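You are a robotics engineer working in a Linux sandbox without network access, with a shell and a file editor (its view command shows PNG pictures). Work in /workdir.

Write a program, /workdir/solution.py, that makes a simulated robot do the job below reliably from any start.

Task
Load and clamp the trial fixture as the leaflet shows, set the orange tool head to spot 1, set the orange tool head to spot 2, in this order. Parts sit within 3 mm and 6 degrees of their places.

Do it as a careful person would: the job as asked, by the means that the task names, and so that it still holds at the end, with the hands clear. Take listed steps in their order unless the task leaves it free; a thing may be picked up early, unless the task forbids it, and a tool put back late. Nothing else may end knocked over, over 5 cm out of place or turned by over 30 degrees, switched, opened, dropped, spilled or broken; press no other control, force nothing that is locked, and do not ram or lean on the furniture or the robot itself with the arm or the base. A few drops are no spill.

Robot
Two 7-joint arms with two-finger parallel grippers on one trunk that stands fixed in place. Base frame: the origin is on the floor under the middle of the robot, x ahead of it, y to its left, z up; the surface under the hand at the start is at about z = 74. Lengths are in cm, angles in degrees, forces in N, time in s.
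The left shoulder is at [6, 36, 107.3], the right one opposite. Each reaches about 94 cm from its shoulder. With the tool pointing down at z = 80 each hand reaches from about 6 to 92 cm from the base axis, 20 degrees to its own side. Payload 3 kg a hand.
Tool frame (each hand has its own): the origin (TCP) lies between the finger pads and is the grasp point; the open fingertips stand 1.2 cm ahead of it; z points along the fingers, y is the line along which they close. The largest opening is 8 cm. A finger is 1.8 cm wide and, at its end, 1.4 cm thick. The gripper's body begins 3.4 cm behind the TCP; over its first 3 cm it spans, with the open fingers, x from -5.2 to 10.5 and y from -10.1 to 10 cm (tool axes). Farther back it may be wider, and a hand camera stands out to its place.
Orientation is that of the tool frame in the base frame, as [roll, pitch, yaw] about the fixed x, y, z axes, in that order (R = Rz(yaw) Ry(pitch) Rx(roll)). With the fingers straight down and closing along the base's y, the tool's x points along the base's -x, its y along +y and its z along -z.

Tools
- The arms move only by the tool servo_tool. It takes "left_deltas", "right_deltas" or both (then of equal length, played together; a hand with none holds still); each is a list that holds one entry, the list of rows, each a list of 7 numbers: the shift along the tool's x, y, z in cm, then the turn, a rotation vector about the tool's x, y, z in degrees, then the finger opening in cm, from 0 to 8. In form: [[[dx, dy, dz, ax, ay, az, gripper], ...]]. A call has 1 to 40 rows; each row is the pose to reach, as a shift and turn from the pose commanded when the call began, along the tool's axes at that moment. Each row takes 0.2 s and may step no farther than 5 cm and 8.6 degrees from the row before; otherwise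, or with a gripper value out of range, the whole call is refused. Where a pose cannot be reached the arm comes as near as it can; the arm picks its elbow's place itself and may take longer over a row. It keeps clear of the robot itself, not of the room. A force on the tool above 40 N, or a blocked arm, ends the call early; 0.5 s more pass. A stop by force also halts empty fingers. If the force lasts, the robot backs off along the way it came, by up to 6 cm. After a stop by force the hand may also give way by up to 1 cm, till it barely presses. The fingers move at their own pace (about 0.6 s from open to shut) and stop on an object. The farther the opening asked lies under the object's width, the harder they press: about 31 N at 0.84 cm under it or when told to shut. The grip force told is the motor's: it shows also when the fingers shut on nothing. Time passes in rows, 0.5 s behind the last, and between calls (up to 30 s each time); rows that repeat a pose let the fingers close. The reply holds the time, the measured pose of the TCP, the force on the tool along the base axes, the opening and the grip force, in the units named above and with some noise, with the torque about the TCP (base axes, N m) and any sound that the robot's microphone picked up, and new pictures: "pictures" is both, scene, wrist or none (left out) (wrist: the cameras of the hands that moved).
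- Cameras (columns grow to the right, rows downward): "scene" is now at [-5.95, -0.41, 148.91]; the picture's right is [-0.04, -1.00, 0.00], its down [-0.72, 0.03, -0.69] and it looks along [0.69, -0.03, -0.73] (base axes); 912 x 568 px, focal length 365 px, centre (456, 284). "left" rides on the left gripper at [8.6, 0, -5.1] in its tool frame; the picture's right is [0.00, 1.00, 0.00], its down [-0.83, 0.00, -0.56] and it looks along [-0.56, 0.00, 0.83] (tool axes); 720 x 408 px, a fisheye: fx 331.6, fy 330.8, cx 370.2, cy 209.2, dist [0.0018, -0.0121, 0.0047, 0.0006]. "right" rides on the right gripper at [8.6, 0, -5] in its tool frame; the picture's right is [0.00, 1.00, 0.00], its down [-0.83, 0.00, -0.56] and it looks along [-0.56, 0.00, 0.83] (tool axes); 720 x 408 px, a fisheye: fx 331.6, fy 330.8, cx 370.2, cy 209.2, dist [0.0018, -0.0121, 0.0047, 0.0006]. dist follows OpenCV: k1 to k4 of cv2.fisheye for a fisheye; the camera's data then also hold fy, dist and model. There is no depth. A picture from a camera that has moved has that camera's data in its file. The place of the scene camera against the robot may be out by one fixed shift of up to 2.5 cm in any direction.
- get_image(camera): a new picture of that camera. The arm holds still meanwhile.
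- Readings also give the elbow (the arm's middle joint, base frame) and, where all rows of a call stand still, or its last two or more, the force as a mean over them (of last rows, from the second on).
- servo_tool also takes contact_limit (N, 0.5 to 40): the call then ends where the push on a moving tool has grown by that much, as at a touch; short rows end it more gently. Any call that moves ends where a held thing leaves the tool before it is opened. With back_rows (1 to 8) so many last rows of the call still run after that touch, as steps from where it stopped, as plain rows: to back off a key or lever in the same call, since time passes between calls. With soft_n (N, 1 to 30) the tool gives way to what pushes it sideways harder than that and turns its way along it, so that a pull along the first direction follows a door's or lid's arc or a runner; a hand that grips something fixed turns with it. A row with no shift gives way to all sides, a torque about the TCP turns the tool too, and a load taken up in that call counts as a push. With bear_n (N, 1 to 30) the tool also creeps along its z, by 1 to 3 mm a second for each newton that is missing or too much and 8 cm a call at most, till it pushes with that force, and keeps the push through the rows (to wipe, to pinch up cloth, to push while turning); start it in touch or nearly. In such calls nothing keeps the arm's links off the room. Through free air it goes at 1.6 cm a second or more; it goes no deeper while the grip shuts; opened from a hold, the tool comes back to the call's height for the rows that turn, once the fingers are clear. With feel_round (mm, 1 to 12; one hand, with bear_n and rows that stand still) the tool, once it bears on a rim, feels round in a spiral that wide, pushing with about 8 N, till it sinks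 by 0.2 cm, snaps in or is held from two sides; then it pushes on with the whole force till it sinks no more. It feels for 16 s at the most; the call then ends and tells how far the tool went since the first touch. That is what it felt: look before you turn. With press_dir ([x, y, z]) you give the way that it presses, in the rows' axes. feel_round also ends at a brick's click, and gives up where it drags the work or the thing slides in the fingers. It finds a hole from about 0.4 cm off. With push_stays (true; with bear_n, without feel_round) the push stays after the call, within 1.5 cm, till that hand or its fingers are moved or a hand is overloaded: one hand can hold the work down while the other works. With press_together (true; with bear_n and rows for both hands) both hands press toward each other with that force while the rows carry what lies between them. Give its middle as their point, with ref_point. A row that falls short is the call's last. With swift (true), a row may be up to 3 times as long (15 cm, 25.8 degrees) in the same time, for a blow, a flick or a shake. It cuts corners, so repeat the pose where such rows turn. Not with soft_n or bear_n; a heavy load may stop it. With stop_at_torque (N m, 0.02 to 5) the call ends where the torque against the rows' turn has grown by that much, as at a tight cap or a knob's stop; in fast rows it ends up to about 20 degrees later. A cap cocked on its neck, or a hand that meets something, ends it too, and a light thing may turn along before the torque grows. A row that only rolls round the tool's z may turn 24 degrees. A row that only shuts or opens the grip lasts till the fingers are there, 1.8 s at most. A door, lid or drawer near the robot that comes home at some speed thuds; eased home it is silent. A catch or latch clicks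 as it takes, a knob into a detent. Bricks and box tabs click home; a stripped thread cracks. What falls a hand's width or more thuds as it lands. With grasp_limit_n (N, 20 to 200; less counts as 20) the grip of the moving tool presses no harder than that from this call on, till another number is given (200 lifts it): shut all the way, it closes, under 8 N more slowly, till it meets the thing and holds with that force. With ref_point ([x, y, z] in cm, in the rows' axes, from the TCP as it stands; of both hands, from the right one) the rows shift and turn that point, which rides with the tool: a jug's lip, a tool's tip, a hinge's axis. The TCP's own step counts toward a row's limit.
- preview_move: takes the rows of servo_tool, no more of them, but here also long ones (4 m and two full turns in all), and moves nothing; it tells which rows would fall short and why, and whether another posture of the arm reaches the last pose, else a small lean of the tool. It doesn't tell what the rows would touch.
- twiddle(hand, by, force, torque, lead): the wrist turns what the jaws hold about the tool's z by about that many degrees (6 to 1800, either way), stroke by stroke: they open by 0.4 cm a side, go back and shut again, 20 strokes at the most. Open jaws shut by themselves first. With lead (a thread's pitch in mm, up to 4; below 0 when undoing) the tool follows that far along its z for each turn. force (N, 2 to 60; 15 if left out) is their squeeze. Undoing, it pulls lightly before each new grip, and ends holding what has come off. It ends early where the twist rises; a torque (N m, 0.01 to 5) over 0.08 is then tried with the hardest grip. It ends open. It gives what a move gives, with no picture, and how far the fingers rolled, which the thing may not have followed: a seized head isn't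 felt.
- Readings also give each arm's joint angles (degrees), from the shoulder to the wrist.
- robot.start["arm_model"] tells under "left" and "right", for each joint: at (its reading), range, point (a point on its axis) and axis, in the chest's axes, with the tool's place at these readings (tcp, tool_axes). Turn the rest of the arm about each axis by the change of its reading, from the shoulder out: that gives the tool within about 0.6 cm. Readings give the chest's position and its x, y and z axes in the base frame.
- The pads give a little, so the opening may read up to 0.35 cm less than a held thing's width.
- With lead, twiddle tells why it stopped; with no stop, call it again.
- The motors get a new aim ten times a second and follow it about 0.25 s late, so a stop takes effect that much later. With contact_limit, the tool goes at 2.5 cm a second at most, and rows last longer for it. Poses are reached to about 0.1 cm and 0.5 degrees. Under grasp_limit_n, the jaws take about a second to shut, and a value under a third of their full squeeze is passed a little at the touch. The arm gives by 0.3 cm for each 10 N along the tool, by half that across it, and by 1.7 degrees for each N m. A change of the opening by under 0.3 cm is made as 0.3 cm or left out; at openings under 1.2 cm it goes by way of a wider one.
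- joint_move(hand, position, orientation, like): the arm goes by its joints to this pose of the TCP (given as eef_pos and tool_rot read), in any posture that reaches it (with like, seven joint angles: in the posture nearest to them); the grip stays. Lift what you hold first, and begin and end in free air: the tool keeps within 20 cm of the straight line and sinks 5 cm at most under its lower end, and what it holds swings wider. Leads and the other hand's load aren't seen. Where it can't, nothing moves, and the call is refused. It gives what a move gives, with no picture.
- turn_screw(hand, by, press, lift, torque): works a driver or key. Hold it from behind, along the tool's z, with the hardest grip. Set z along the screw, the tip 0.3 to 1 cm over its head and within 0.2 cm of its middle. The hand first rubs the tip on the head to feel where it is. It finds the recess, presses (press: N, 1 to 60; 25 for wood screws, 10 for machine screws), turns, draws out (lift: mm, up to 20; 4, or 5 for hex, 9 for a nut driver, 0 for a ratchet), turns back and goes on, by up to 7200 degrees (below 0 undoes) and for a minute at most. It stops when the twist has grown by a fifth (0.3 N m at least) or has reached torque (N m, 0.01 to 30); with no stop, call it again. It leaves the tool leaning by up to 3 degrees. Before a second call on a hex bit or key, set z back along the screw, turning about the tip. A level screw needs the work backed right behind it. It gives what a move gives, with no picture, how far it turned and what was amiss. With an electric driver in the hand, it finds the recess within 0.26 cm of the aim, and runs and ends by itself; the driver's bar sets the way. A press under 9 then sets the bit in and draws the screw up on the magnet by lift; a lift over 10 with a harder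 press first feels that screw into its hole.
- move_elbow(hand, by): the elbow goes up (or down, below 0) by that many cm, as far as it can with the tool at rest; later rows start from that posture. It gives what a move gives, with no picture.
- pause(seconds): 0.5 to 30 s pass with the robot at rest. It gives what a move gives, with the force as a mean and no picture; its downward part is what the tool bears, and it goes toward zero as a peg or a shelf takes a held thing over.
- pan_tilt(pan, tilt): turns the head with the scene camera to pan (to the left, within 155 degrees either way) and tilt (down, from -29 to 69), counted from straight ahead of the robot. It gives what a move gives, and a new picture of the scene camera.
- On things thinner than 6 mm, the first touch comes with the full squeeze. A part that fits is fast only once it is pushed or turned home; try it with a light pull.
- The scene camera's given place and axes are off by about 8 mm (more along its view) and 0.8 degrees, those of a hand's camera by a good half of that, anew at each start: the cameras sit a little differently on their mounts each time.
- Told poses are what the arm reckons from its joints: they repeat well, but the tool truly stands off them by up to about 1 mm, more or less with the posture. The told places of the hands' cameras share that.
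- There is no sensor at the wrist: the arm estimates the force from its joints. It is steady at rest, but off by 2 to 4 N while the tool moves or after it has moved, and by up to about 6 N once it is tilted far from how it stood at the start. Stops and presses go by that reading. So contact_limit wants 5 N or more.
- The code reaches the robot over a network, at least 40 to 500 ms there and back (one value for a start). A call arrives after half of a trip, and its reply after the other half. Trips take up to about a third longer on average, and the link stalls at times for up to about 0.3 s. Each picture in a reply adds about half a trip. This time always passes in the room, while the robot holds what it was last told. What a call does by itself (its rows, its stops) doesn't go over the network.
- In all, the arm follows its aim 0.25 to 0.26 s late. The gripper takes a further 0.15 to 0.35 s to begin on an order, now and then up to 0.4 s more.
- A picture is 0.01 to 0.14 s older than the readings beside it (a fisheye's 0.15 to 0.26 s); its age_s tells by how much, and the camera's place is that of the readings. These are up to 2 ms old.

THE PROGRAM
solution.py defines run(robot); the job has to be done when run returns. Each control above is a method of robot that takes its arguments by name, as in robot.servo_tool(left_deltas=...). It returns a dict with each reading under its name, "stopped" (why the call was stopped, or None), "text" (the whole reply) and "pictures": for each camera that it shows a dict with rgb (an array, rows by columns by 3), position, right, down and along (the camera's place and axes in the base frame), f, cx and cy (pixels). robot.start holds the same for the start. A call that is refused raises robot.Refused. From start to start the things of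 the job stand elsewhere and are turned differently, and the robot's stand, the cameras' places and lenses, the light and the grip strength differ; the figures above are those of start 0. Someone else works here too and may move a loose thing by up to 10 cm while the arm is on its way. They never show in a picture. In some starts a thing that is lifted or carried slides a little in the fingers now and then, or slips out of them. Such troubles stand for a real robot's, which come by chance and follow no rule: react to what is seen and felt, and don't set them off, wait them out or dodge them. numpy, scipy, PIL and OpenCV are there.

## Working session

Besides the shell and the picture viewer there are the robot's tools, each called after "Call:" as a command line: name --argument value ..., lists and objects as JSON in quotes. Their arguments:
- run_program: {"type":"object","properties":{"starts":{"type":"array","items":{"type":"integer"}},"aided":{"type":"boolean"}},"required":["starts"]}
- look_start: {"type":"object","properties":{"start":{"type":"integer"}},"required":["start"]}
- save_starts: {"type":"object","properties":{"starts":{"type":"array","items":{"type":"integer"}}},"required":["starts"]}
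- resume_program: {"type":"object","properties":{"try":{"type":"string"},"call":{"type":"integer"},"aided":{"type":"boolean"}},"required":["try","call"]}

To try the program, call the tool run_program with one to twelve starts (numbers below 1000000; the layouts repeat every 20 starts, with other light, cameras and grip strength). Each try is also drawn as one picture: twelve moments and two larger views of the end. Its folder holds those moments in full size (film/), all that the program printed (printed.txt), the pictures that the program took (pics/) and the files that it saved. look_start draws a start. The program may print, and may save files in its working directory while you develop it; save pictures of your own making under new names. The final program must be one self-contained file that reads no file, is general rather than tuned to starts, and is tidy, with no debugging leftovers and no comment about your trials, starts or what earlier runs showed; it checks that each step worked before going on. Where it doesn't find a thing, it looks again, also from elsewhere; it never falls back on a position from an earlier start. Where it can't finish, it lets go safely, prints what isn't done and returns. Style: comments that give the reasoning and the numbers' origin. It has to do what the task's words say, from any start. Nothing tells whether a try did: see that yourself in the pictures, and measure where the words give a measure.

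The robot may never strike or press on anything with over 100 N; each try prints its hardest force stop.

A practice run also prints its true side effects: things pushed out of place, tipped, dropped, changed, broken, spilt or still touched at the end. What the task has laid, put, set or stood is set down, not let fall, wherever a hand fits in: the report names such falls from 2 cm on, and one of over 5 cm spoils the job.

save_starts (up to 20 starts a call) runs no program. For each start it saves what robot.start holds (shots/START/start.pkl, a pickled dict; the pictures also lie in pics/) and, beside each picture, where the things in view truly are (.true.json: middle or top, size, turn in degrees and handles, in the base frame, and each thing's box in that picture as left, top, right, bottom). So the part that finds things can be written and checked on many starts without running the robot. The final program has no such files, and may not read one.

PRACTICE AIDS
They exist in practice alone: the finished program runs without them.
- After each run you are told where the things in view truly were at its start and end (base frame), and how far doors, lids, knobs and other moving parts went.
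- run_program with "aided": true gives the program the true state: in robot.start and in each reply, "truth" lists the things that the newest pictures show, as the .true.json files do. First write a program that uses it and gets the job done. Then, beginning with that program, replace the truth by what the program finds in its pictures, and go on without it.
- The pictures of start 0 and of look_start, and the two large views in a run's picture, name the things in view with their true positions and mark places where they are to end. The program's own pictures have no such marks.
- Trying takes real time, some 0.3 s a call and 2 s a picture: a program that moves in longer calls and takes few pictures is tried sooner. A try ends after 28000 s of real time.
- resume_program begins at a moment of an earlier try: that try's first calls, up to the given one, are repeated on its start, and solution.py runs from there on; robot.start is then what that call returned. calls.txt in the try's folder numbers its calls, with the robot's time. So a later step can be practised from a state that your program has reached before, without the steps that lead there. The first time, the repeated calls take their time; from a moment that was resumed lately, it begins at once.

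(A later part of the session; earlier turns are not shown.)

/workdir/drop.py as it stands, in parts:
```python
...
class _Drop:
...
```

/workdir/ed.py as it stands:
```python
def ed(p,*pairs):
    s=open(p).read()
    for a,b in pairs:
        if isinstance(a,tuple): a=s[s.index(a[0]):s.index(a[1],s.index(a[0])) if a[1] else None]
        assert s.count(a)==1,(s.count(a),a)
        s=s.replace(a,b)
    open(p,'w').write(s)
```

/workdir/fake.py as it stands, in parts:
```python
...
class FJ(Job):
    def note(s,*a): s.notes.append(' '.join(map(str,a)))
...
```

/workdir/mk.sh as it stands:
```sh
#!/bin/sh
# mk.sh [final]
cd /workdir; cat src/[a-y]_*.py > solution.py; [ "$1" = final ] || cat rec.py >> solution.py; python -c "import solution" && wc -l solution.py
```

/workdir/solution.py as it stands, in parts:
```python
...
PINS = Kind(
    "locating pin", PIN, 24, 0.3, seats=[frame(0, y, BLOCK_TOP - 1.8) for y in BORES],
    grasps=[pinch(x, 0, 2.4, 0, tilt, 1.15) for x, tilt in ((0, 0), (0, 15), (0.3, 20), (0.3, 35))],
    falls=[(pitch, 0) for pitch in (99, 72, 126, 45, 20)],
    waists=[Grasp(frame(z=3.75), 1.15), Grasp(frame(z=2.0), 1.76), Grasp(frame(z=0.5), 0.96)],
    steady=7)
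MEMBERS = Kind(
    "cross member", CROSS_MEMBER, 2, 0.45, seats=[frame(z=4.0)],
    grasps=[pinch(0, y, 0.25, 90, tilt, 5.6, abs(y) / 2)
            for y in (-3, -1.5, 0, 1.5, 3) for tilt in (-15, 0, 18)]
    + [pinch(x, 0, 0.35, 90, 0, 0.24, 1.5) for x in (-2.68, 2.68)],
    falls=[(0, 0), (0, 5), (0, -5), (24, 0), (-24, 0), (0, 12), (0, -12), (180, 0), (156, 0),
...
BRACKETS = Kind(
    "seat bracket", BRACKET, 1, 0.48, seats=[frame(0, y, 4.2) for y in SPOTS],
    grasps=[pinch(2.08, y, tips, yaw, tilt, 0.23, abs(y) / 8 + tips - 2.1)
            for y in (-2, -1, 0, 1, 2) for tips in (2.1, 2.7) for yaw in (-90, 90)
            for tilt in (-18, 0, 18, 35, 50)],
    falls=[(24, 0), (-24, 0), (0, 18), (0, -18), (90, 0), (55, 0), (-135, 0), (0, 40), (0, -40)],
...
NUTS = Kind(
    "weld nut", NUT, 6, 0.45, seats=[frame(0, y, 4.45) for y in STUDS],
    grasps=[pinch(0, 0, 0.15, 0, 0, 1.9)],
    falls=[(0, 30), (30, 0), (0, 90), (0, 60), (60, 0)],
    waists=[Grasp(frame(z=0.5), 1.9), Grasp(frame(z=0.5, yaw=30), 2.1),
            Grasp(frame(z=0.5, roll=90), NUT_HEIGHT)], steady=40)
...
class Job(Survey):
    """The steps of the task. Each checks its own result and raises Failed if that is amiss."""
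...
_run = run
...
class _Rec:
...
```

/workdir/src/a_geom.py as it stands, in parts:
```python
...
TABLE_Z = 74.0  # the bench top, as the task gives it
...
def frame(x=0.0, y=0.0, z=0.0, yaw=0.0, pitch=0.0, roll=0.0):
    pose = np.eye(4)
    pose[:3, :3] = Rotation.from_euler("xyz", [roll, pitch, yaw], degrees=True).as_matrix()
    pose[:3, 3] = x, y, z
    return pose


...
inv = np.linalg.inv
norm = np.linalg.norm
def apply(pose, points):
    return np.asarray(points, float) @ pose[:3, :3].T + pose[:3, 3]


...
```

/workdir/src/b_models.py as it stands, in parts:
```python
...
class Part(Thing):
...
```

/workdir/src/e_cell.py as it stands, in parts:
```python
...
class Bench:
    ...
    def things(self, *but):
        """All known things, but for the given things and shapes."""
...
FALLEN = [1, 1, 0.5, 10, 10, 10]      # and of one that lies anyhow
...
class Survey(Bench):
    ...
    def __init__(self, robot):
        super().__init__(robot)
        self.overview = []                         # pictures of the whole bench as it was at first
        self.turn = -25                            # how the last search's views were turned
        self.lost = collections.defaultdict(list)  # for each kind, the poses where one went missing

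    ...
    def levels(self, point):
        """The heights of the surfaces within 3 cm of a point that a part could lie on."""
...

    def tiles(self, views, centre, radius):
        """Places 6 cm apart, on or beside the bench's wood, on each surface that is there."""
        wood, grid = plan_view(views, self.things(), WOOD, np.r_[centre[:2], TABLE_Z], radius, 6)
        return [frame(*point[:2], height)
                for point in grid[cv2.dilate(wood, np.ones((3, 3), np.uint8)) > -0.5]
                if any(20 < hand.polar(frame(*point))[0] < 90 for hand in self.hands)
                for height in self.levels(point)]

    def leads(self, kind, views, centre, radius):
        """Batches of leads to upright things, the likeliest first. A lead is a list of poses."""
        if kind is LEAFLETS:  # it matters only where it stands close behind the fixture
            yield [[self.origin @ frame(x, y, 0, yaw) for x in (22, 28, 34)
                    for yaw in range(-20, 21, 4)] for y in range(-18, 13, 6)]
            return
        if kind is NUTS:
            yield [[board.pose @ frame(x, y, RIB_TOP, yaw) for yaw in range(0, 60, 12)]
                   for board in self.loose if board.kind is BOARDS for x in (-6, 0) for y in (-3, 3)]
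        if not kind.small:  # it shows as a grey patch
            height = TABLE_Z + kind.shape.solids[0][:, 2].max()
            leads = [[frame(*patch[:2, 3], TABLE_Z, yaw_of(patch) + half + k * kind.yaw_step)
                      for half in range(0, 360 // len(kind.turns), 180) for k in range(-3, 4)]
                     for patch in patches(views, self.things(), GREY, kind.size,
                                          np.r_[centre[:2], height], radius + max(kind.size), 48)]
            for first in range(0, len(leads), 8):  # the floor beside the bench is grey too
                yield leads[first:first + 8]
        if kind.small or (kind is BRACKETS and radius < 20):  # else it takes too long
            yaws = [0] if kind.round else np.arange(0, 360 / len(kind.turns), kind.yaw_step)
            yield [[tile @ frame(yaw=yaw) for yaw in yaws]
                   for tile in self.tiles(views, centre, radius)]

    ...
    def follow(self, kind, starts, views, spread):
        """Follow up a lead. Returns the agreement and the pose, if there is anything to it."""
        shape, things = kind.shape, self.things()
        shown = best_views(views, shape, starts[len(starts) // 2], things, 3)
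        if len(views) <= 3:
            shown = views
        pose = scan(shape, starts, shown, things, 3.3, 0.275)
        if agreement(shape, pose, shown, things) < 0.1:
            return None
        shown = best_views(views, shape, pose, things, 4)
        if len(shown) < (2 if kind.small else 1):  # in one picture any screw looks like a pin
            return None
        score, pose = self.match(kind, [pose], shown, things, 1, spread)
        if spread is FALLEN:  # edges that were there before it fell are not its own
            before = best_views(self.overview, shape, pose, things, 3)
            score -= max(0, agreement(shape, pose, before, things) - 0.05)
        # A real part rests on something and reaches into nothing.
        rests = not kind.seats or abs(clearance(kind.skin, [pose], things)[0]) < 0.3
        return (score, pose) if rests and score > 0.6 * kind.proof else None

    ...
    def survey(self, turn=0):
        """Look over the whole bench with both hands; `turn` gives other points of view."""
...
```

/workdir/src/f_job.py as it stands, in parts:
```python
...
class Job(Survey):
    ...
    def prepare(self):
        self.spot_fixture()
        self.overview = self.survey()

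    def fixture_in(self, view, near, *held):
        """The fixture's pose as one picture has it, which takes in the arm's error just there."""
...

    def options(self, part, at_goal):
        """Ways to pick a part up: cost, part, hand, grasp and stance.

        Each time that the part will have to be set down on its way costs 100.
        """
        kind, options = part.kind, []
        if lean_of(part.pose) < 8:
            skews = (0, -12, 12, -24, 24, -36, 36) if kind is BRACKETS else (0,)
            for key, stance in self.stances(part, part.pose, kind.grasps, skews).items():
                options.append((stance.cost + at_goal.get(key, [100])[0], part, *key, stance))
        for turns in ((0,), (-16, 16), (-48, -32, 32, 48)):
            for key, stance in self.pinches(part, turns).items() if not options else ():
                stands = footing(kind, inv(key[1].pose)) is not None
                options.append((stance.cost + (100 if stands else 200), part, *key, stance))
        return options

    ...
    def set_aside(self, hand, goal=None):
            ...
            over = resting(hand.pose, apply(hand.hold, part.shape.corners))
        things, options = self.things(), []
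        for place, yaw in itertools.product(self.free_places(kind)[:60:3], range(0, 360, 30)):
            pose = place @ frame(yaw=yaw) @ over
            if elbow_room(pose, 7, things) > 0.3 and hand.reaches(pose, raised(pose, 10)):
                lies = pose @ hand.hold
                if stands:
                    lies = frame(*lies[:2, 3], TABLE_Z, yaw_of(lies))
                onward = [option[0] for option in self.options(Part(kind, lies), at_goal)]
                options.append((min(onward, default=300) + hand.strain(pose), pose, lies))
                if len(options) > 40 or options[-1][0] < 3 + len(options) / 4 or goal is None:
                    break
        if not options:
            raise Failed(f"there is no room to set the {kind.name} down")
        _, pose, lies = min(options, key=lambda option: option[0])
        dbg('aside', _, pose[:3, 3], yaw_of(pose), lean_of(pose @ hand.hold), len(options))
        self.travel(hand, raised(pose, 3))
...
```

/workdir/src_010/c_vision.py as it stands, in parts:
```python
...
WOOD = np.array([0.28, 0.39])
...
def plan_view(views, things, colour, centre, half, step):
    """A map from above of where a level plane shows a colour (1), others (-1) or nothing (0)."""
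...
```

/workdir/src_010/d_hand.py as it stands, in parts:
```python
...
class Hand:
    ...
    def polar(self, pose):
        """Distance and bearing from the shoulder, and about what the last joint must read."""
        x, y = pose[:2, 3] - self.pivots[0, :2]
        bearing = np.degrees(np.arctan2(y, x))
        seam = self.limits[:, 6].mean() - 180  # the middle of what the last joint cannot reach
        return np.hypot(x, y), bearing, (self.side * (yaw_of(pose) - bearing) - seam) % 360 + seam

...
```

```bash
cd /workdir && cat rec.py drop.py exp1.py ed.py dev.py fake.py t30.py lg.sh
```

```text
# ---- development recorder
import pickle as _pickle, traceback as _tb
np.set_printoptions(precision=2, suppress=True, linewidth=170)
_run = run
import builtins as _b
_log = None
def _p(*a): _b.print(*a, file=_log); _log.flush()
def print(*a): _p(*a); _b.print(*a)
def dbg(*a): _p('  .', *[round(float(x), 2) if isinstance(x, (float, np.floating)) else x for x in a])
class _Rec:
    def __init__(s, robot):
        s._r = robot; s.start = robot.start; s.Refused = robot.Refused; s.n = 0
        s.f = open('rec.pkl', 'wb'); s._put('start', {}, robot.start)
    def _put(s, name, kw, r):
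        if isinstance(r, dict):
            r = dict(r); r['pictures'] = {k: {**p, 'rgb': cv2.imencode('.png', np.asarray(p['rgb']))[1]} for k, p in (r.get('pictures') or {}).items()}
        _pickle.dump((name, kw, r), s.f); s.f.flush()
    def __getattr__(s, name):
        fn = getattr(s._r, name)
        def call(**kw):
            s.n += 1
            try: r = fn(**kw)
            except s.Refused as e:
                s._put(name, kw, str(e)); _p('   #', s.n, name, 'REFUSED', e); raise
            s._put(name, kw, r)
            h = 'left' if 'left_deltas' in kw else 'right' if 'right_deltas' in kw else kw.get('hand')
            if h and h + '_eef_pos' in r:
                _p('   #', s.n, r.get('time'), h[0], r[h + '_eef_pos'], r[h + '_tool_rot'], 'w', r[h + '_grip_width'], 'f', r[h + '_contact_force'], 'j', [round(a) for a in r[h + '_joint angles']],
                      *[f'{k}={v}' for k, v in kw.items() if k in ('pictures', 'contact_limit', 'feel_round', 'bear_n')], r.get('stopped') or '', r.get('heard') or '')
            else: _p('   #', s.n, name, kw)
            return r
        return call
def run(robot):
    global _log
    _log = open('log.txt', 'w')
    _run(_Rec(robot))


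# ---- practice only: let go of a carried part at a random row, to test the recovery
import random as _random
class _Drop:
    def __init__(s, rec, chance):
        s._r = rec; s.start = rec.start; s.Refused = rec.Refused; s.chance = chance; s.count = {}
        s.rng = _random.Random(str(rec.start['left_eef_pos']) + str(int(np.asarray(rec.start['pictures']['left']['rgb']).sum())))
    def __getattr__(s, name): return getattr(s._r, name)
    def servo_tool(s, **kw):
        h = 'left' if 'left_deltas' in kw else 'right'; rows = kw[h + '_deltas'][0]
        hand = s.job.hands[h == 'right']
        if len(kw) == 1 and len(rows) > 9 and hand.holds() and hand.opening == 0 and max(norm(r[:3]) for r in rows) > 7 and s.rng.random() < s.chance(hand.part.kind, s.count.get(hand.part.kind, 0)):
            s.count[hand.part.kind] = s.count.get(hand.part.kind, 0) + 1
            k = s.rng.randrange(1, len(rows) - 1); w = min(8, hand.width + 2)
            rows = rows[:k] + [r[:6] + [w] for r in (rows + rows[-1:] * 4)[k:k + 4]]
            s._r.servo_tool(**{h + '_deltas': [rows]})
            r = dict(s._r.servo_tool(**{h + '_deltas': [[[0] * 7] * 3]})); r['stopped'] = 'TEST DROP'
            _p('  . DROP', hand.part.kind.name, k)
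            return r
        return s._r.servo_tool(**kw)
def run(robot):
    global _log
    _log = open('log.txt', 'w')
    rb = _Drop(_Rec(robot), lambda kind, n: n < {PINS: 3, MEMBERS: 1, BRACKETS: 4, NUTS: 7}[kind])
    job = rb.job = Job(rb); job.prepare(); gone = {}
    def search(kind, last):
        if last is not None:
            views = list(job.look_around(np.r_[last[:2], TABLE_Z + 1], 27)); job.take_stock(views, last, 12); job.last_seen = None
            dbg('searched', kind.name, job.missing(kind))
    job.search = search
    for kind in (PINS, MEMBERS, BRACKETS, NUTS):
        for seat in kind.seats:
            for _ in range(9):
                if kind is NUTS and rb.count.get(kind, 0) >= 7 and not any(h.part for h in job.hands): return
                try: job.load(kind, seat); break
                except (Failed, rb.Refused) as e:
                    _p('setback', e)
                    if 'is found' in str(e):
                        if kind is MEMBERS: return
                        break
def ed(p,*pairs):
    s=open(p).read()
    for a,b in pairs:
        if isinstance(a,tuple): a=s[s.index(a[0]):s.index(a[1],s.index(a[0])) if a[1] else None]
        assert s.count(a)==1,(s.count(a),a)
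        s=s.replace(a,b)
    open(p,'w').write(s)
import glob,json,pickle,sys,time,os
from PIL import Image
for _f in sorted(glob.glob('/workdir/src/[a-y]_*.py')): exec(compile(open(_f).read(),_f,'exec'))
np.set_printoptions(precision=2,suppress=True,linewidth=170)
def loadpic(f):
    c=json.load(open(f.replace('.png','.json'))); c={k:(np.array(v) if isinstance(v,list) else v) for k,v in c.items()}
    c['rgb']=np.array(Image.open(f).convert('RGB')); return c
def fingers_at(tool,w,m=0): return [Thing(FINGER,tool@frame(yaw=a)@frame(y=w/2-m)) for a in (0,180)]
def overlay(view,things,sc=2,gain=1.3,occl=None):
    im=cv2.resize(np.clip(view.image*gain,0,255).astype(np.uint8),None,fx=sc,fy=sc,interpolation=cv2.INTER_CUBIC)
    cols=[(0,255,0),(0,255,255),(255,255,0),(255,0,255),(80,160,255)]
    for i,t in enumerate(things):
        e=view.outline(t.shape,t.pose,[o for o in (things if occl is None else occl) if o is not t])
        for u in view.project(apply(t.pose,e[:,:3])):
            x,y=int(round((u[0]+.5)*sc-1)),int(round((u[1]+.5)*sc-1)); im[y:y+2,x:x+2]=cols[i%5]
    return im
def crop(view,things,P,r,sc=4,gain=1.5,occl=None):
    u=view.project(np.array(P,float)); im=overlay(view,things,sc,gain,occl)
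    return cv2.getRectSubPix(im,(2*r*sc,2*r*sc),(float(np.clip(int(u[0]*sc),0,im.shape[1]-1))+.5,float(np.clip(int(u[1]*sc),0,im.shape[0]-1))+.5))[::-1,::-1]
def sheet(ims,cols,out='pics/a.png'):
    h=max(i.shape[0] for i in ims);w=max(i.shape[1] for i in ims)
    W=np.zeros((h*((len(ims)+cols-1)//cols),w*cols,3),np.uint8)
    for k,i in enumerate(ims): W[k//cols*h:k//cols*h+i.shape[0],k%cols*w:k%cols*w+i.shape[1]]=i
    Image.fromarray(W).save(out)
def rig(F,a=(85,85),y=25.5):
    return [Thing(FIXTURE,F),Thing(TOOL_HEAD,F@frame(y=y))]+[Thing(LEVER,F@frame(CLAMP_PIVOT[0],s,CLAMP_PIVOT[1],pitch=-b)) for s,b in zip(SPOTS,a)]
def truth_things(T):
    """true poses in my models' frames"""
    out={'pin':[],'bracket':[],'nut':[],'cross':[],'board':[]}
    for t in T:
        n=t['name'];c=t['centre']
        if 'left toggle' in n: out['F']=frame(t['pivot'][0]+5.9,t['pivot'][1]-6.5,74)
        elif 'foot_top_z' not in t: continue
        elif 'pin' in n: out['pin'].append(frame(c[0],c[1],t['foot_top_z'][0]))
        elif 'bracket' in n: out['bracket'].append(frame(c[0],c[1],t['foot_top_z'][0],yaw=t['yaw']+90)@frame(-.05))
        elif 'nut' in n: out['nut'].append(frame(c[0],c[1],t['foot_top_z'][0],yaw=t['yaw']+90))
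        elif 'cross' in n: out['cross'].append(frame(c[0],c[1],t['foot_top_z'][0],yaw=t['yaw']+90))
        elif 'board' in n: out['board'].append(frame(c[0],c[1],74,yaw=t['yaw']+90))
        elif 'leaflet' in n: out['leaflet']=t
    return out
def truth(s):
    T={}
    for c in ['scene','left','right']:
        for t in json.load(open(f'/workdir/shots/{s%20}/pics/000_{c}.true.json'))['things']: T[(t['name'],tuple(t['centre']))]=t
    return truth_things(T.values())
SH={'pin':PIN,'bracket':BRACKET,'nut':NUT,'cross':CROSS_MEMBER,'board':BOARD}
def loose(t): return [Thing(SH[k],p) for k in SH for p in t[k]]
def records(run):
    f=open(f'/workdir/runs/{run}/rec.pkl','rb'); out=[]
    while True:
        try: n,kw,r=pickle.load(f)
        except Exception: return out
        if isinstance(r,dict):
            for p in r['pictures'].values(): p['rgb']=cv2.imdecode(p['rgb'],-1)
        out.append((n,kw,r))
def start_of(run): return int(run.split('start')[1])
class Replay:
    class Refused(Exception): pass
    def __init__(s,run): s.rec=records(run); s.start=s.rec[0][2]; s.n=0
    def __getattr__(s,name):
        def call(**kw):
            s.n+=1; n,k,r=s.rec[s.n]; assert n==name and set(k)==set(kw),(s.n,n,name,set(k),set(kw))
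            if isinstance(r,str): raise s.Refused(r)
            return r
        return call

QUIET={'match'}
def dbg(*a):
    if a[0] not in QUIET: print('  .', *[round(float(x), 2) if isinstance(x, (float, np.floating)) else x for x in a])
def toolpose(r,h): return frame(*r[h+'_eef_pos'],*r[h+'_tool_rot'][::-1])
RUNS7=[f'007_start{s}' for s in (2,4,6,8,11,14)]
def views7(run,h):
    R=records(run); C=pickle.load(open('/workdir/poses7.pkl','rb'))[run,h]
    rs=[r for n,kw,r in R if kw.get('pictures') and h+'_deltas' in kw]
    T=[toolpose(r,h) for r in rs]; eye=twist(np.mean([untwist(inv(t)@c) for t,c in zip(T,C)][:5],0))
    V=[]
    for r,t in zip(rs,T):
        v=View(r['pictures'][h]); v.screens=fingers(t,8); v.pose=t@eye; v.tool=t; V.append(v)
    return V,eye
EYE0=twist([8.6,0,-5.1,0,0,0]); EYE0[:3,:3]=twist([0,0,0,-26.83,-26.83,87.03])[:3,:3]
def view6(n,h='right',w=None):
    v=View(loadpic(f'/workdir/runs/006_start0/pics/{n:03d}_{h}.png')); told=v.pose.copy(); v.told=told
    v.tool=told@inv(EYE0); v.screens=fingers(v.tool,w) if w else []
    if os.path.exists(f'/workdir/m6{h}.npy'): v.pose=told@np.load(f'/workdir/m6{h}.npy')
    return v
def resid(sh,p,V,things):
    tot=n=0
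    for v in V:
        e=v.outline(sh,p,things)
        if len(e):
            px,nn,w=v.trace(e,p); f,c=v.nearest_edges(px,nn,1.2); r=((f-px)*nn).sum(1); tot+=(w*c*np.log1p((r/.5)**2)).sum(); n+=(w*c).sum()
    return tot/n
def tune(build,x,cases,spread,d=.04,rounds=2):
    x=np.array(x,float)
    def cost(x):
        sh=build(*x); return np.mean([resid(sh,refine(sh,p,V,spread,th,reaches=(1.5,1)),V,th) for p,V,th in cases])
    c0=cost(x)
    for _ in range(rounds):
        for k in range(len(x)):
            e=np.eye(len(x))[k]*d; a,b=cost(x-e),cost(x+e); cur=a+b-2*c0
            s=np.clip((a-b)/2/cur,-2,2) if cur>0 else 2*np.sign(a-b); c=cost(x+s*e)
            if c<c0: x=x+s*e;c0=c
        print(x.round(3).tolist(),round(c0,3),flush=True)
    return x
from dev import *
import dev
class Fake:
    class Refused(Exception): pass
    def __init__(s,n):
        s.start=pickle.load(open(f'/workdir/shots/{n}/start.pkl','rb')); s.r=dict(s.start); s.calls=s.rows=s.pics=0; s.worst=(9,); s.unreach=0
    def servo_tool(s,**kw):
        h='left' if 'left_deltas' in kw else 'right'; rows=np.array(kw[h+'_deltas'][0]); T=toolpose(s.r,h)
        P=[T@twist(r) for r in rows]; assert len(P)<=40
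        for a,b in zip([T]+P,P): g=gap(a,b); assert g[0]<=5 and g[1]<=8.6,g
        hand=[x for x in s.job.hands if x.name==h][0]
        if gap(T,P[-1])[0]>7:
            c=clearance(hand.points(),P[2:],s.job.things()); 
            if c.min()<s.worst[0]: s.worst=(round(float(c.min()),2),s.calls,int(c.argmin()),len(P),hand.part and hand.part.kind.name)
            bad=[p for p in P[::3] if hand.posture(p) is None]
            if bad: s.unreach+=1; s.job.note('UNREACH',h,*bad[0][:3,3].round(),round(yaw_of(bad[0])))
        s.calls+=1; s.rows+=len(P); s.pics+='pictures' in kw
        r=s.r=dict(s.r); r[h+'_eef_pos']=P[-1][:3,3].tolist(); r[h+'_tool_rot']=Rotation.from_matrix(P[-1][:3,:3]).as_euler('xyz',degrees=True).tolist()
        r[h+'_grip_width']=rows[-1][6] or s.w; r['stopped']=None; r[h+'_joint angles']=[0]*7
        return r
class FJ(Job):
    def note(s,*a): s.notes.append(' '.join(map(str,a)))
    def match(s,kind,starts,*a): return starts[0]
    def measure_hold(s,hand): hand.view(); hand.part.pose=hand.pose@hand.hold
    def fixture_in(s,*a): return s.origin
    def pick(s,part,hand,g,st):
        stance=st.pose
        sk=min(gap(part.pose@t@g.pose,stance)[1] for t in part.kind.turns)
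        s.robot.w=g.width; s.note('|',part.kind.name.split()[1][:3],hand.name[0],round(yaw_of(stance)),*([] if part.kind is NUTS else [f't{np.degrees(np.arcsin(stance[2,0])):.0f}']),*([f'({g.pose[0,3]:g},{g.pose[1,3]:g},s{sk:.0f},c{st.cost:.1f})'] if not part.kind.small else [])); super().pick(part,hand,g,st)
    def insert(s,hand,seat,stance): s.note('>',round(yaw_of(stance))); super().insert(hand,seat,stance)
    def set_aside(s,hand,goal=None): p=hand.part; super().set_aside(hand,goal); s.note('ASIDE',*apply(inv(s.origin),p.pose[:3,3])[:2].round())
    def take_hold(s,hand,pose,w): s.robot.w=w; s.note('|',hand.name[0]); super().take_hold(hand,pose,w)
def fake(n):
    r=Fake(n); job=r.job=FJ(r); job.notes=[]; t=truth(n); job.origin=t['F']
    K={'bracket':BRACKETS,'nut':NUTS,'cross':MEMBERS,'board':BOARDS,'pin':PINS}
    job.loose=[Part(K[k],p) for k in K for p in t[k]]
    def pv(views,things,colour,centre,half,step):
        line=np.arange(-half,half+step/2,step); grid=np.stack(np.meshgrid(line,line,[0],indexing='ij'),-1)[:,:,0]+centre
        l=apply(inv(job.origin),grid); return ((l[...,0]>-21.7)&(l[...,0]<22)&(abs(l[...,1])<55))*2.-1,grid
    dev.plan_view=pv
    return r,job
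Hand.view=lambda h:h.servo([h.pose],pictures='wrist')
if __name__=='__main__':
  QUIET.update(['choose','aim','left','seat','aside'])
  for n in map(int,sys.argv[1:]):
    r,job=fake(n); t0=time.time()
    try:
        for kind in (PINS,MEMBERS,BRACKETS,NUTS):
            for seat in kind.seats: job.load(kind,seat)
    except Failed as e: job.note('FAILED',e)
    print(n,f'{time.time()-t0:.0f}s c{r.calls} r{r.rows} p{r.pics}',r.worst,*job.notes,flush=True)
from rp import *
import rp
QUIET.update(['found','choose'])
C=pickle.load(open('cases10.pkl','rb'))
def case(i):
    c=C[i]; run=c['run']
    if run not in rp._R: rp._R.clear()
    V=[evview(run,c,n) for n in c['ns']]
    class Rb: start=rp._R[run][0][2]
    job=Job(Rb); job.origin=c['origin']; job.overview=[evview(run,c,n) for n in c['ov']]
    job.loose=[Part(KN[k],p) for k,p in c['loose']]; job.loaded=[Part(KN[k],p) for k,p in c['loaded']]
    return c,job,V
if __name__=='__main__':
  for i in map(int,sys.argv[1:]):
    c,job,V=case(i); kind=KN[c['kind']]; t0=time.time(); old=list(job.loose)
    job.lost[kind]=[frame(*c['centre'],c['yaw'])]; job.look_around=lambda *a:iter(V)
    n0=sum(p.kind is kind for p in job.loose); job.missing=lambda k:(k is kind)*(n0+1-sum(p.kind is kind for p in job.loose))
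    def no(*a): raise Failed
    job.survey=no
    try: job.search(kind)
    except Failed: print(i,c['run'][4:],kind.name,'NOT FOUND',round(time.time()-t0),flush=True); continue
    p=job.loose[-1]; t=min([x for x in c['truth'] if kind.name in x['name']],key=lambda x:norm(x['centre']-p.middle)); t1=time.time()
    O=sorted(job.options(p,{}),key=lambda o:o[0]); sh=best_views(V,p.shape,p.pose,job.things(p),3)
    print(i,c['run'][4:],kind.name,f'{t1-t0:.0f}s',apply(inv(job.origin),p.middle).round(1),'err',(p.middle-t['centre']).round(1),f"lean {lean_of(p.pose):.0f}/{t['tilt']} a{agreement(p.shape,p.pose,sh,job.things(p)):.2f}",len(O),
          O and f"{O[0][0]:.0f} w{O[0][3].width} t{np.degrees(np.arcsin(O[0][4].pose[2,0])):.0f} r{np.degrees(np.arcsin(O[0][4].pose[2,1])):.0f}",f'{time.time()-t1:.0f}s',flush=True)
#!/bin/sh
# lg.sh run pattern before after [max]
grep -v 'match.* 1$' /workdir/runs/$1/log.txt | grep -m ${5:-1} -B $3 -A $4 -- "$2" | sed 's/ j \[[^]]*\]//; s/, /,/g; s/  */ /g; s/contact_limit/cl/; s/pictures=wrist/PIC/; s/; the commanded pose is now the measured one//' | sed "s,the force on the tool changed by as much.*,TOUCH,; s,stopped in row,row,; s, (.... hand):,,; s, (right hand):,," | cut -c1-190
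```

```bash
cd /workdir && cat > /tmp/e.py <<'EOF'
from ed import ed
ed('src/e_cell.py',
(('    def tiles(','    def leads('),'''    def tiles(self, views, centre, radius):
        """Places 6 cm apart, on each surface that is there. A wide search keeps to the wood."""
        wood, grid = plan_view(views, self.things(), WOOD, np.r_[centre[:2], TABLE_Z], radius, 6)
        wanted = (cv2.dilate(wood, np.ones((3, 3), np.uint8)) > -0.5) | (radius < 20)
        return [frame(*point[:2], height) for point in grid[wanted]
                if any(20 < hand.polar(frame(*point))[0] < 90 for hand in self.hands)
                for height in self.levels(point)]

'''),
('''        if spread is FALLEN:  # edges that were there before it fell are not its own
''','''        # Where no such part can have been at first, the edges that showed then are not its own.
        first = [norm(part.middle - apply(pose, shape.middle)) for part in self.stock
                 if part.kind is kind]
        if spread is FALLEN or (0 < len(first) == len(kind.seats)
                                and min(first) > max(kind.size) / 2):
'''),
('''        self.turn = -25                            # how''','''        self.stock = []                            # the loose things that were found in them
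        self.turn = -25                            # how'''),
)
ed('src/f_job.py',
('''        self.overview = self.survey()
''','''        self.overview = self.survey()
        self.stock = [Part(part.kind, part.pose) for part in self.loose]
'''),
('def options(self, part, at_goal):','def options(self, part, at_goal, fans=((0,), (-16, 16), (-48, -32, 32, 48))):'),
('for turns in ((0,), (-16, 16), (-48, -32, 32, 48)):','for turns in fans:'),
('onward = [option[0] for option in self.options(Part(kind, lies), at_goal)]','onward = [option[0] for option in self.options(Part(kind, lies), at_goal, [(0,)])]'),
)
ed('fake.py',
('def match(s,kind,starts,*a): return starts[0]','def match(s,kind,starts,*a): return 1,starts[0]'),
("s.note('ASIDE',*apply(inv(s.origin),p.pose[:3,3])[:2].round())","s.note('ASIDE',*apply(inv(s.origin),p.pose[:3,3])[:2].round())"),
)
EOF
PYTHONPATH=. python /tmp/e.py; export OMP_NUM_THREADS=1; (python fake.py 0 1 2 3 4 5 6 7 8 9 > o1 2>&1 & python fake.py 10 11 12 13 14 15 16 17 18 19 > o2 2>&1; wait); cat o1 o2 | cut -c1-420
```

```text
0 16s c131 r906 p36 (0.83, 37, 23, 27, 'cross member') | pin l -75 t0 > -120 | pin r 60 t0 > 90 | mem r 3 t0 (0,0,s0,c0.4) > 90 | bra l 104 t35 (2.08,-2,s0,c1.8) > -90 | bra l -53 t35 (2.08,2,s0,c1.0) > 90 | nut r 15 > 0 | nut r 6 > 0 | nut r 32 > 0 | nut r 49 > 0
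1 16s c130 r917 p36 (0.82, 38, 24, 28, 'cross member') | pin l -75 t0 > -120 | pin r 30 t0 > 90 | mem l 3 t0 (0,0,s0,c2.5) > -90 | bra l -60 t35 (2.08,-2,s0,c1.1) > -90 | bra l -30 t18 (2.08,-2,s12,c1.4) > -90 | nut l -62 > 0 | nut l -88 > 0 | nut l -105 > 0 | nut r 49 > 0
2 17s c134 r981 p36 (0.82, 39, 24, 28, 'cross member') | pin l -75 t0 > -120 | pin r 60 t0 > 90 | mem l 179 t0 (-2.68,0,s0,c2.6) > -90 | bra l 131 t35 (2.08,2,s0,c2.4) > 90 | bra l -81 t35 (2.08,2,s24,c2.7) > 90 | nut l -79 > 0 | nut l -53 > 0 | nut l -96 > 0 | nut l -62 > 0
3 15s c131 r929 p36 (0.83, 36, 24, 28, 'cross member') | pin r 30 t0 > 90 | pin r 30 t0 > 90 | mem r 0 t0 (0,0,s0,c1.8) > 90 | bra l -112 t35 (2.08,-2,s0,c1.6) > -90 | bra r -173 t35 (2.08,-2,s0,c1.8) > -90 | nut r 3 > 0 | nut r -6 > 0 | nut r 20 > 0 | nut r 37 > 0
4 16s c146 r1025 p38 (0.82, 40, 25, 29, 'cross member') | pin l 180 t20 > 60 | pin r 60 t0 > 90 | mem l 7 t0 (0,0,s0,c0.9) > -90 | bra l -102 t35 (2.08,-2,s0,c1.3) > -90 | bra l -104 t-18 (2.08,2,s0,c2.7) > -90 | nut r -13 ASIDE -14.0 -17.0 | nut l -60 > 0 | nut r 38 > 0 | nut r 21 > 0 | nut r 4 > 0
5 19s c131 r971 p36 (0.82, 39, 25, 29, 'cross member') | pin l -75 t0 > -120 | pin r 30 t0 > 90 | mem l 170 t0 (-2.68,0,s0,c2.7) > -90 | bra l 33 t35 (2.08,-2,s0,c1.9) > -90 | bra l 49 t35 (2.08,2,s0,c1.1) > 90 | nut l -62 > 0 | nut l -88 > 0 | nut l -105 > 0 | nut r 49 > 0
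6 16s c156 r1097 p40 (0.82, 36, 24, 28, 'cross member') | pin l -60 t0 > -120 | pin l -90 t0 > -90 | mem l 180 t0 (-2.68,0,s0,c3.6) > -90 | bra l -11 t18 (2.08,-2,s0,c0.6) > -90 | bra l 2 t-18 (2.08,2,s12,c2.1) > -90 | nut r 12 ASIDE -14.0 -17.0 | nut l -60 > 0 | nut r 29 ASIDE -14.0 -17.0 | nut l -150 > 0 | nut r 46 > 0 | nut r 3 > 0
7 17s c131 r909 p36 (0.82, 38, 24, 28, 'cross member') | pin l -75 t0 > -120 | pin r 60 t0 > 90 | mem l 2 t0 (0,-1.5,s0,c2.9) > -90 | bra l 107 t35 (2.08,2,s0,c2.6) > 90 | bra l 13 t18 (2.08,2,s0,c1.5) > 90 | nut l -2 > 0 | nut r -11 > 0 | nut r 15 > 0 | nut r 32 > 0
8 15s c132 r901 p36 (0.83, 39, 23, 27, 'cross member') | pin l -165 t20 > 60 | pin r 30 t0 > 90 | mem r 7 t0 (2.68,0,s0,c1.9) > 90 | bra l -26 t35 (2.08,-1,s0,c0.8) > -90 | bra l -74 t18 (2.08,-2,s0,c0.8) > -90 | nut l -61 > 0 | nut r -10 > 0 | nut r 33 > 0 | nut r 16 > 0
9 17s c130 r903 p36 (0.82, 38, 20, 24, 'cross member') | pin l -90 t0 > -120 | pin r 30 t0 > 90 | mem l -84 t0 (0,0,s0,c0.4) > -90 | bra l 43 t35 (2.08,2,s0,c1.1) > 90 | bra l 58 t35 (2.08,-2,s12,c2.6) > -90 | nut l -70 > 0 | nut r 24 > 0 | nut r 41 > 0 | nut r 7 > 0
10 16s c133 r976 p36 (0.83, 37, 22, 26, 'cross member') | pin l -75 t0 > -120 | pin r 30 t0 > 90 | mem r 14 t18 (0,0,s0,c2.3) > 90 | bra l -147 t35 (2.08,2,s0,c1.5) > 90 | bra r -173 t35 (2.08,-2,s24,c3.9) > -90 | nut r 10 > 0 | nut r 1 > 0 | nut r 27 > 0 | nut r 44 > 0
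11 16s c130 r922 p36 (0.38, 22, 0, 32, 'locating pin') | pin r 15 t0 > 90 | pin r 90 t20 > -45 | mem r -6 t0 (2.68,0,s0,c1.7) > 90 | bra l -175 t35 (2.08,-2,s0,c1.6) > -90 | bra r 96 t35 (2.08,2,s36,c5.3) > 90 | nut r 4 > 0 | nut r -5 > 0 | nut r 38 > 0 | nut r 21 > 0
12 16s c146 r1062 p38 (0.83, 37, 24, 28, 'cross member') | pin l -75 t0 > -120 | pin r 15 t0 > 90 | mem r -3 t0 (0,0,s0,c0.4) > 90 | bra l -106 t35 (2.08,-2,s0,c1.4) > -90 | bra r -174 t35 (2.08,-2,s24,c3.3) > -90 | nut r 15 ASIDE -14.0 -17.0 | nut l -60 > 0 | nut r 6 > 0 | nut r 32 > 0 | nut r 49 > 0
13 15s c130 r887 p36 (0.83, 37, 22, 26, 'cross member') | pin l -75 t0 > -120 | pin r 45 t0 > 90 | mem r 12 t0 (2.68,0,s0,c1.7) > 90 | bra l 46 t35 (2.08,-2,s0,c1.0) > -90 | bra l -117 t18 (2.08,-2,s12,c3.1) > -90 | nut l -55 > 0 | nut l -81 > 0 | nut r 56 > 0 | nut r 22 > 0
14 18s c146 r1053 p38 (0.83, 37, 23, 27, 'cross member') | pin r 15 t15 > -165 | pin r 120 t15 > 90 | mem r 6 t0 (0,0,s0,c0.5) > 90 | bra l 116 t35 (2.08,-2,s0,c2.0) > -90 | bra r 162 t18 (2.08,2,s0,c1.2) > 90 | nut r 0 ASIDE -14.0 -17.0 | nut l -150 > 0 | nut r -9 > 0 | nut r 34 > 0 | nut r 17 > 0
15 20s c132 r964 p36 (0.83, 38, 24, 28, 'cross member') | pin r 30 t0 > 90 | pin l -90 t0 > -90 | mem r -1 t0 (0,-1.5,s0,c1.9) > 90 | bra l 75 t35 (2.08,2,s0,c1.3) > 90 | bra l -37 t18 (2.08,-2,s0,c4.7) > -90 | nut l -60 > 0 | nut l -86 > 0 | nut r -9 > 0 | nut l -103 > 0
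16 16s c131 r926 p36 (0.83, 38, 25, 29, 'cross member') | pin r 15 t15 > -165 | pin r 30 t0 > 90 | mem r -6 t0 (0,0,s0,c0.4) > 90 | bra l 56 t35 (2.08,-2,s12,c2.2) > -90 | bra r 88 t35 (2.08,2,s0,c2.3) > 90 | nut r 0 > 0 | nut r -9 > 0 | nut r 34 > 0 | nut r 17 > 0
17 16s c131 r927 p36 (0.83, 37, 23, 27, 'cross member') | pin l -90 t0 > -120 | pin r 45 t0 > 90 | mem r 5 t0 (2.68,0,s0,c1.8) > 90 | bra l 95 t35 (2.08,2,s0,c1.6) > 90 | bra l -157 t18 (2.08,-2,s0,c1.8) > -90 | nut l -60 > 0 | nut r -9 > 0 | nut r 34 > 0 | nut r 17 > 0
18 17s c132 r918 p36 (0.83, 37, 24, 28, 'cross member') | pin l -90 t0 > -120 | pin r 45 t0 > 90 | mem r -3 t0 (0,0,s0,c0.3) > 90 | bra l 15 t35 (2.08,-2,s0,c0.9) > -90 | bra l 95 t35 (2.08,-2,s0,c2.5) > -90 | nut r 22 > 0 | nut r 13 > 0 | nut r 39 > 0 | nut r 56 > 0
19 13s c133 r949 p36 (0.83, 37, 27, 31, 'cross member') | pin l -75 t0 > -120 | pin r 60 t0 > 90 | mem r 11 t0 (0,0,s0,c0.2) > 90 | bra l 149 t35 (2.08,-2,s12,c3.3) > -90 | bra r 77 t18 (2.08,2,s24,c3.7) > 90 | nut l -18 > 0 | nut l -61 > 0 | nut l -44 > 0 | nut r 33 > 0
```

```bash
cd /workdir && cat > exp3.py <<'EOF'
_init = Job.__init__
def _init2(s, robot): robot.job = s; _init(s, robot)
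Job.__init__ = _init2
def run(robot):
    global _log
    _log = open('log.txt', 'w')
    _run(_Drop(_Rec(robot), lambda kind, n: (n < {PINS: 1, MEMBERS: 0, BRACKETS: 1, NUTS: 1}[kind]) * 0.7))
EOF
./mk.sh && cat drop.py exp3.py >> solution.py && python -c "import solution"
```

```text
1640 solution.py
```

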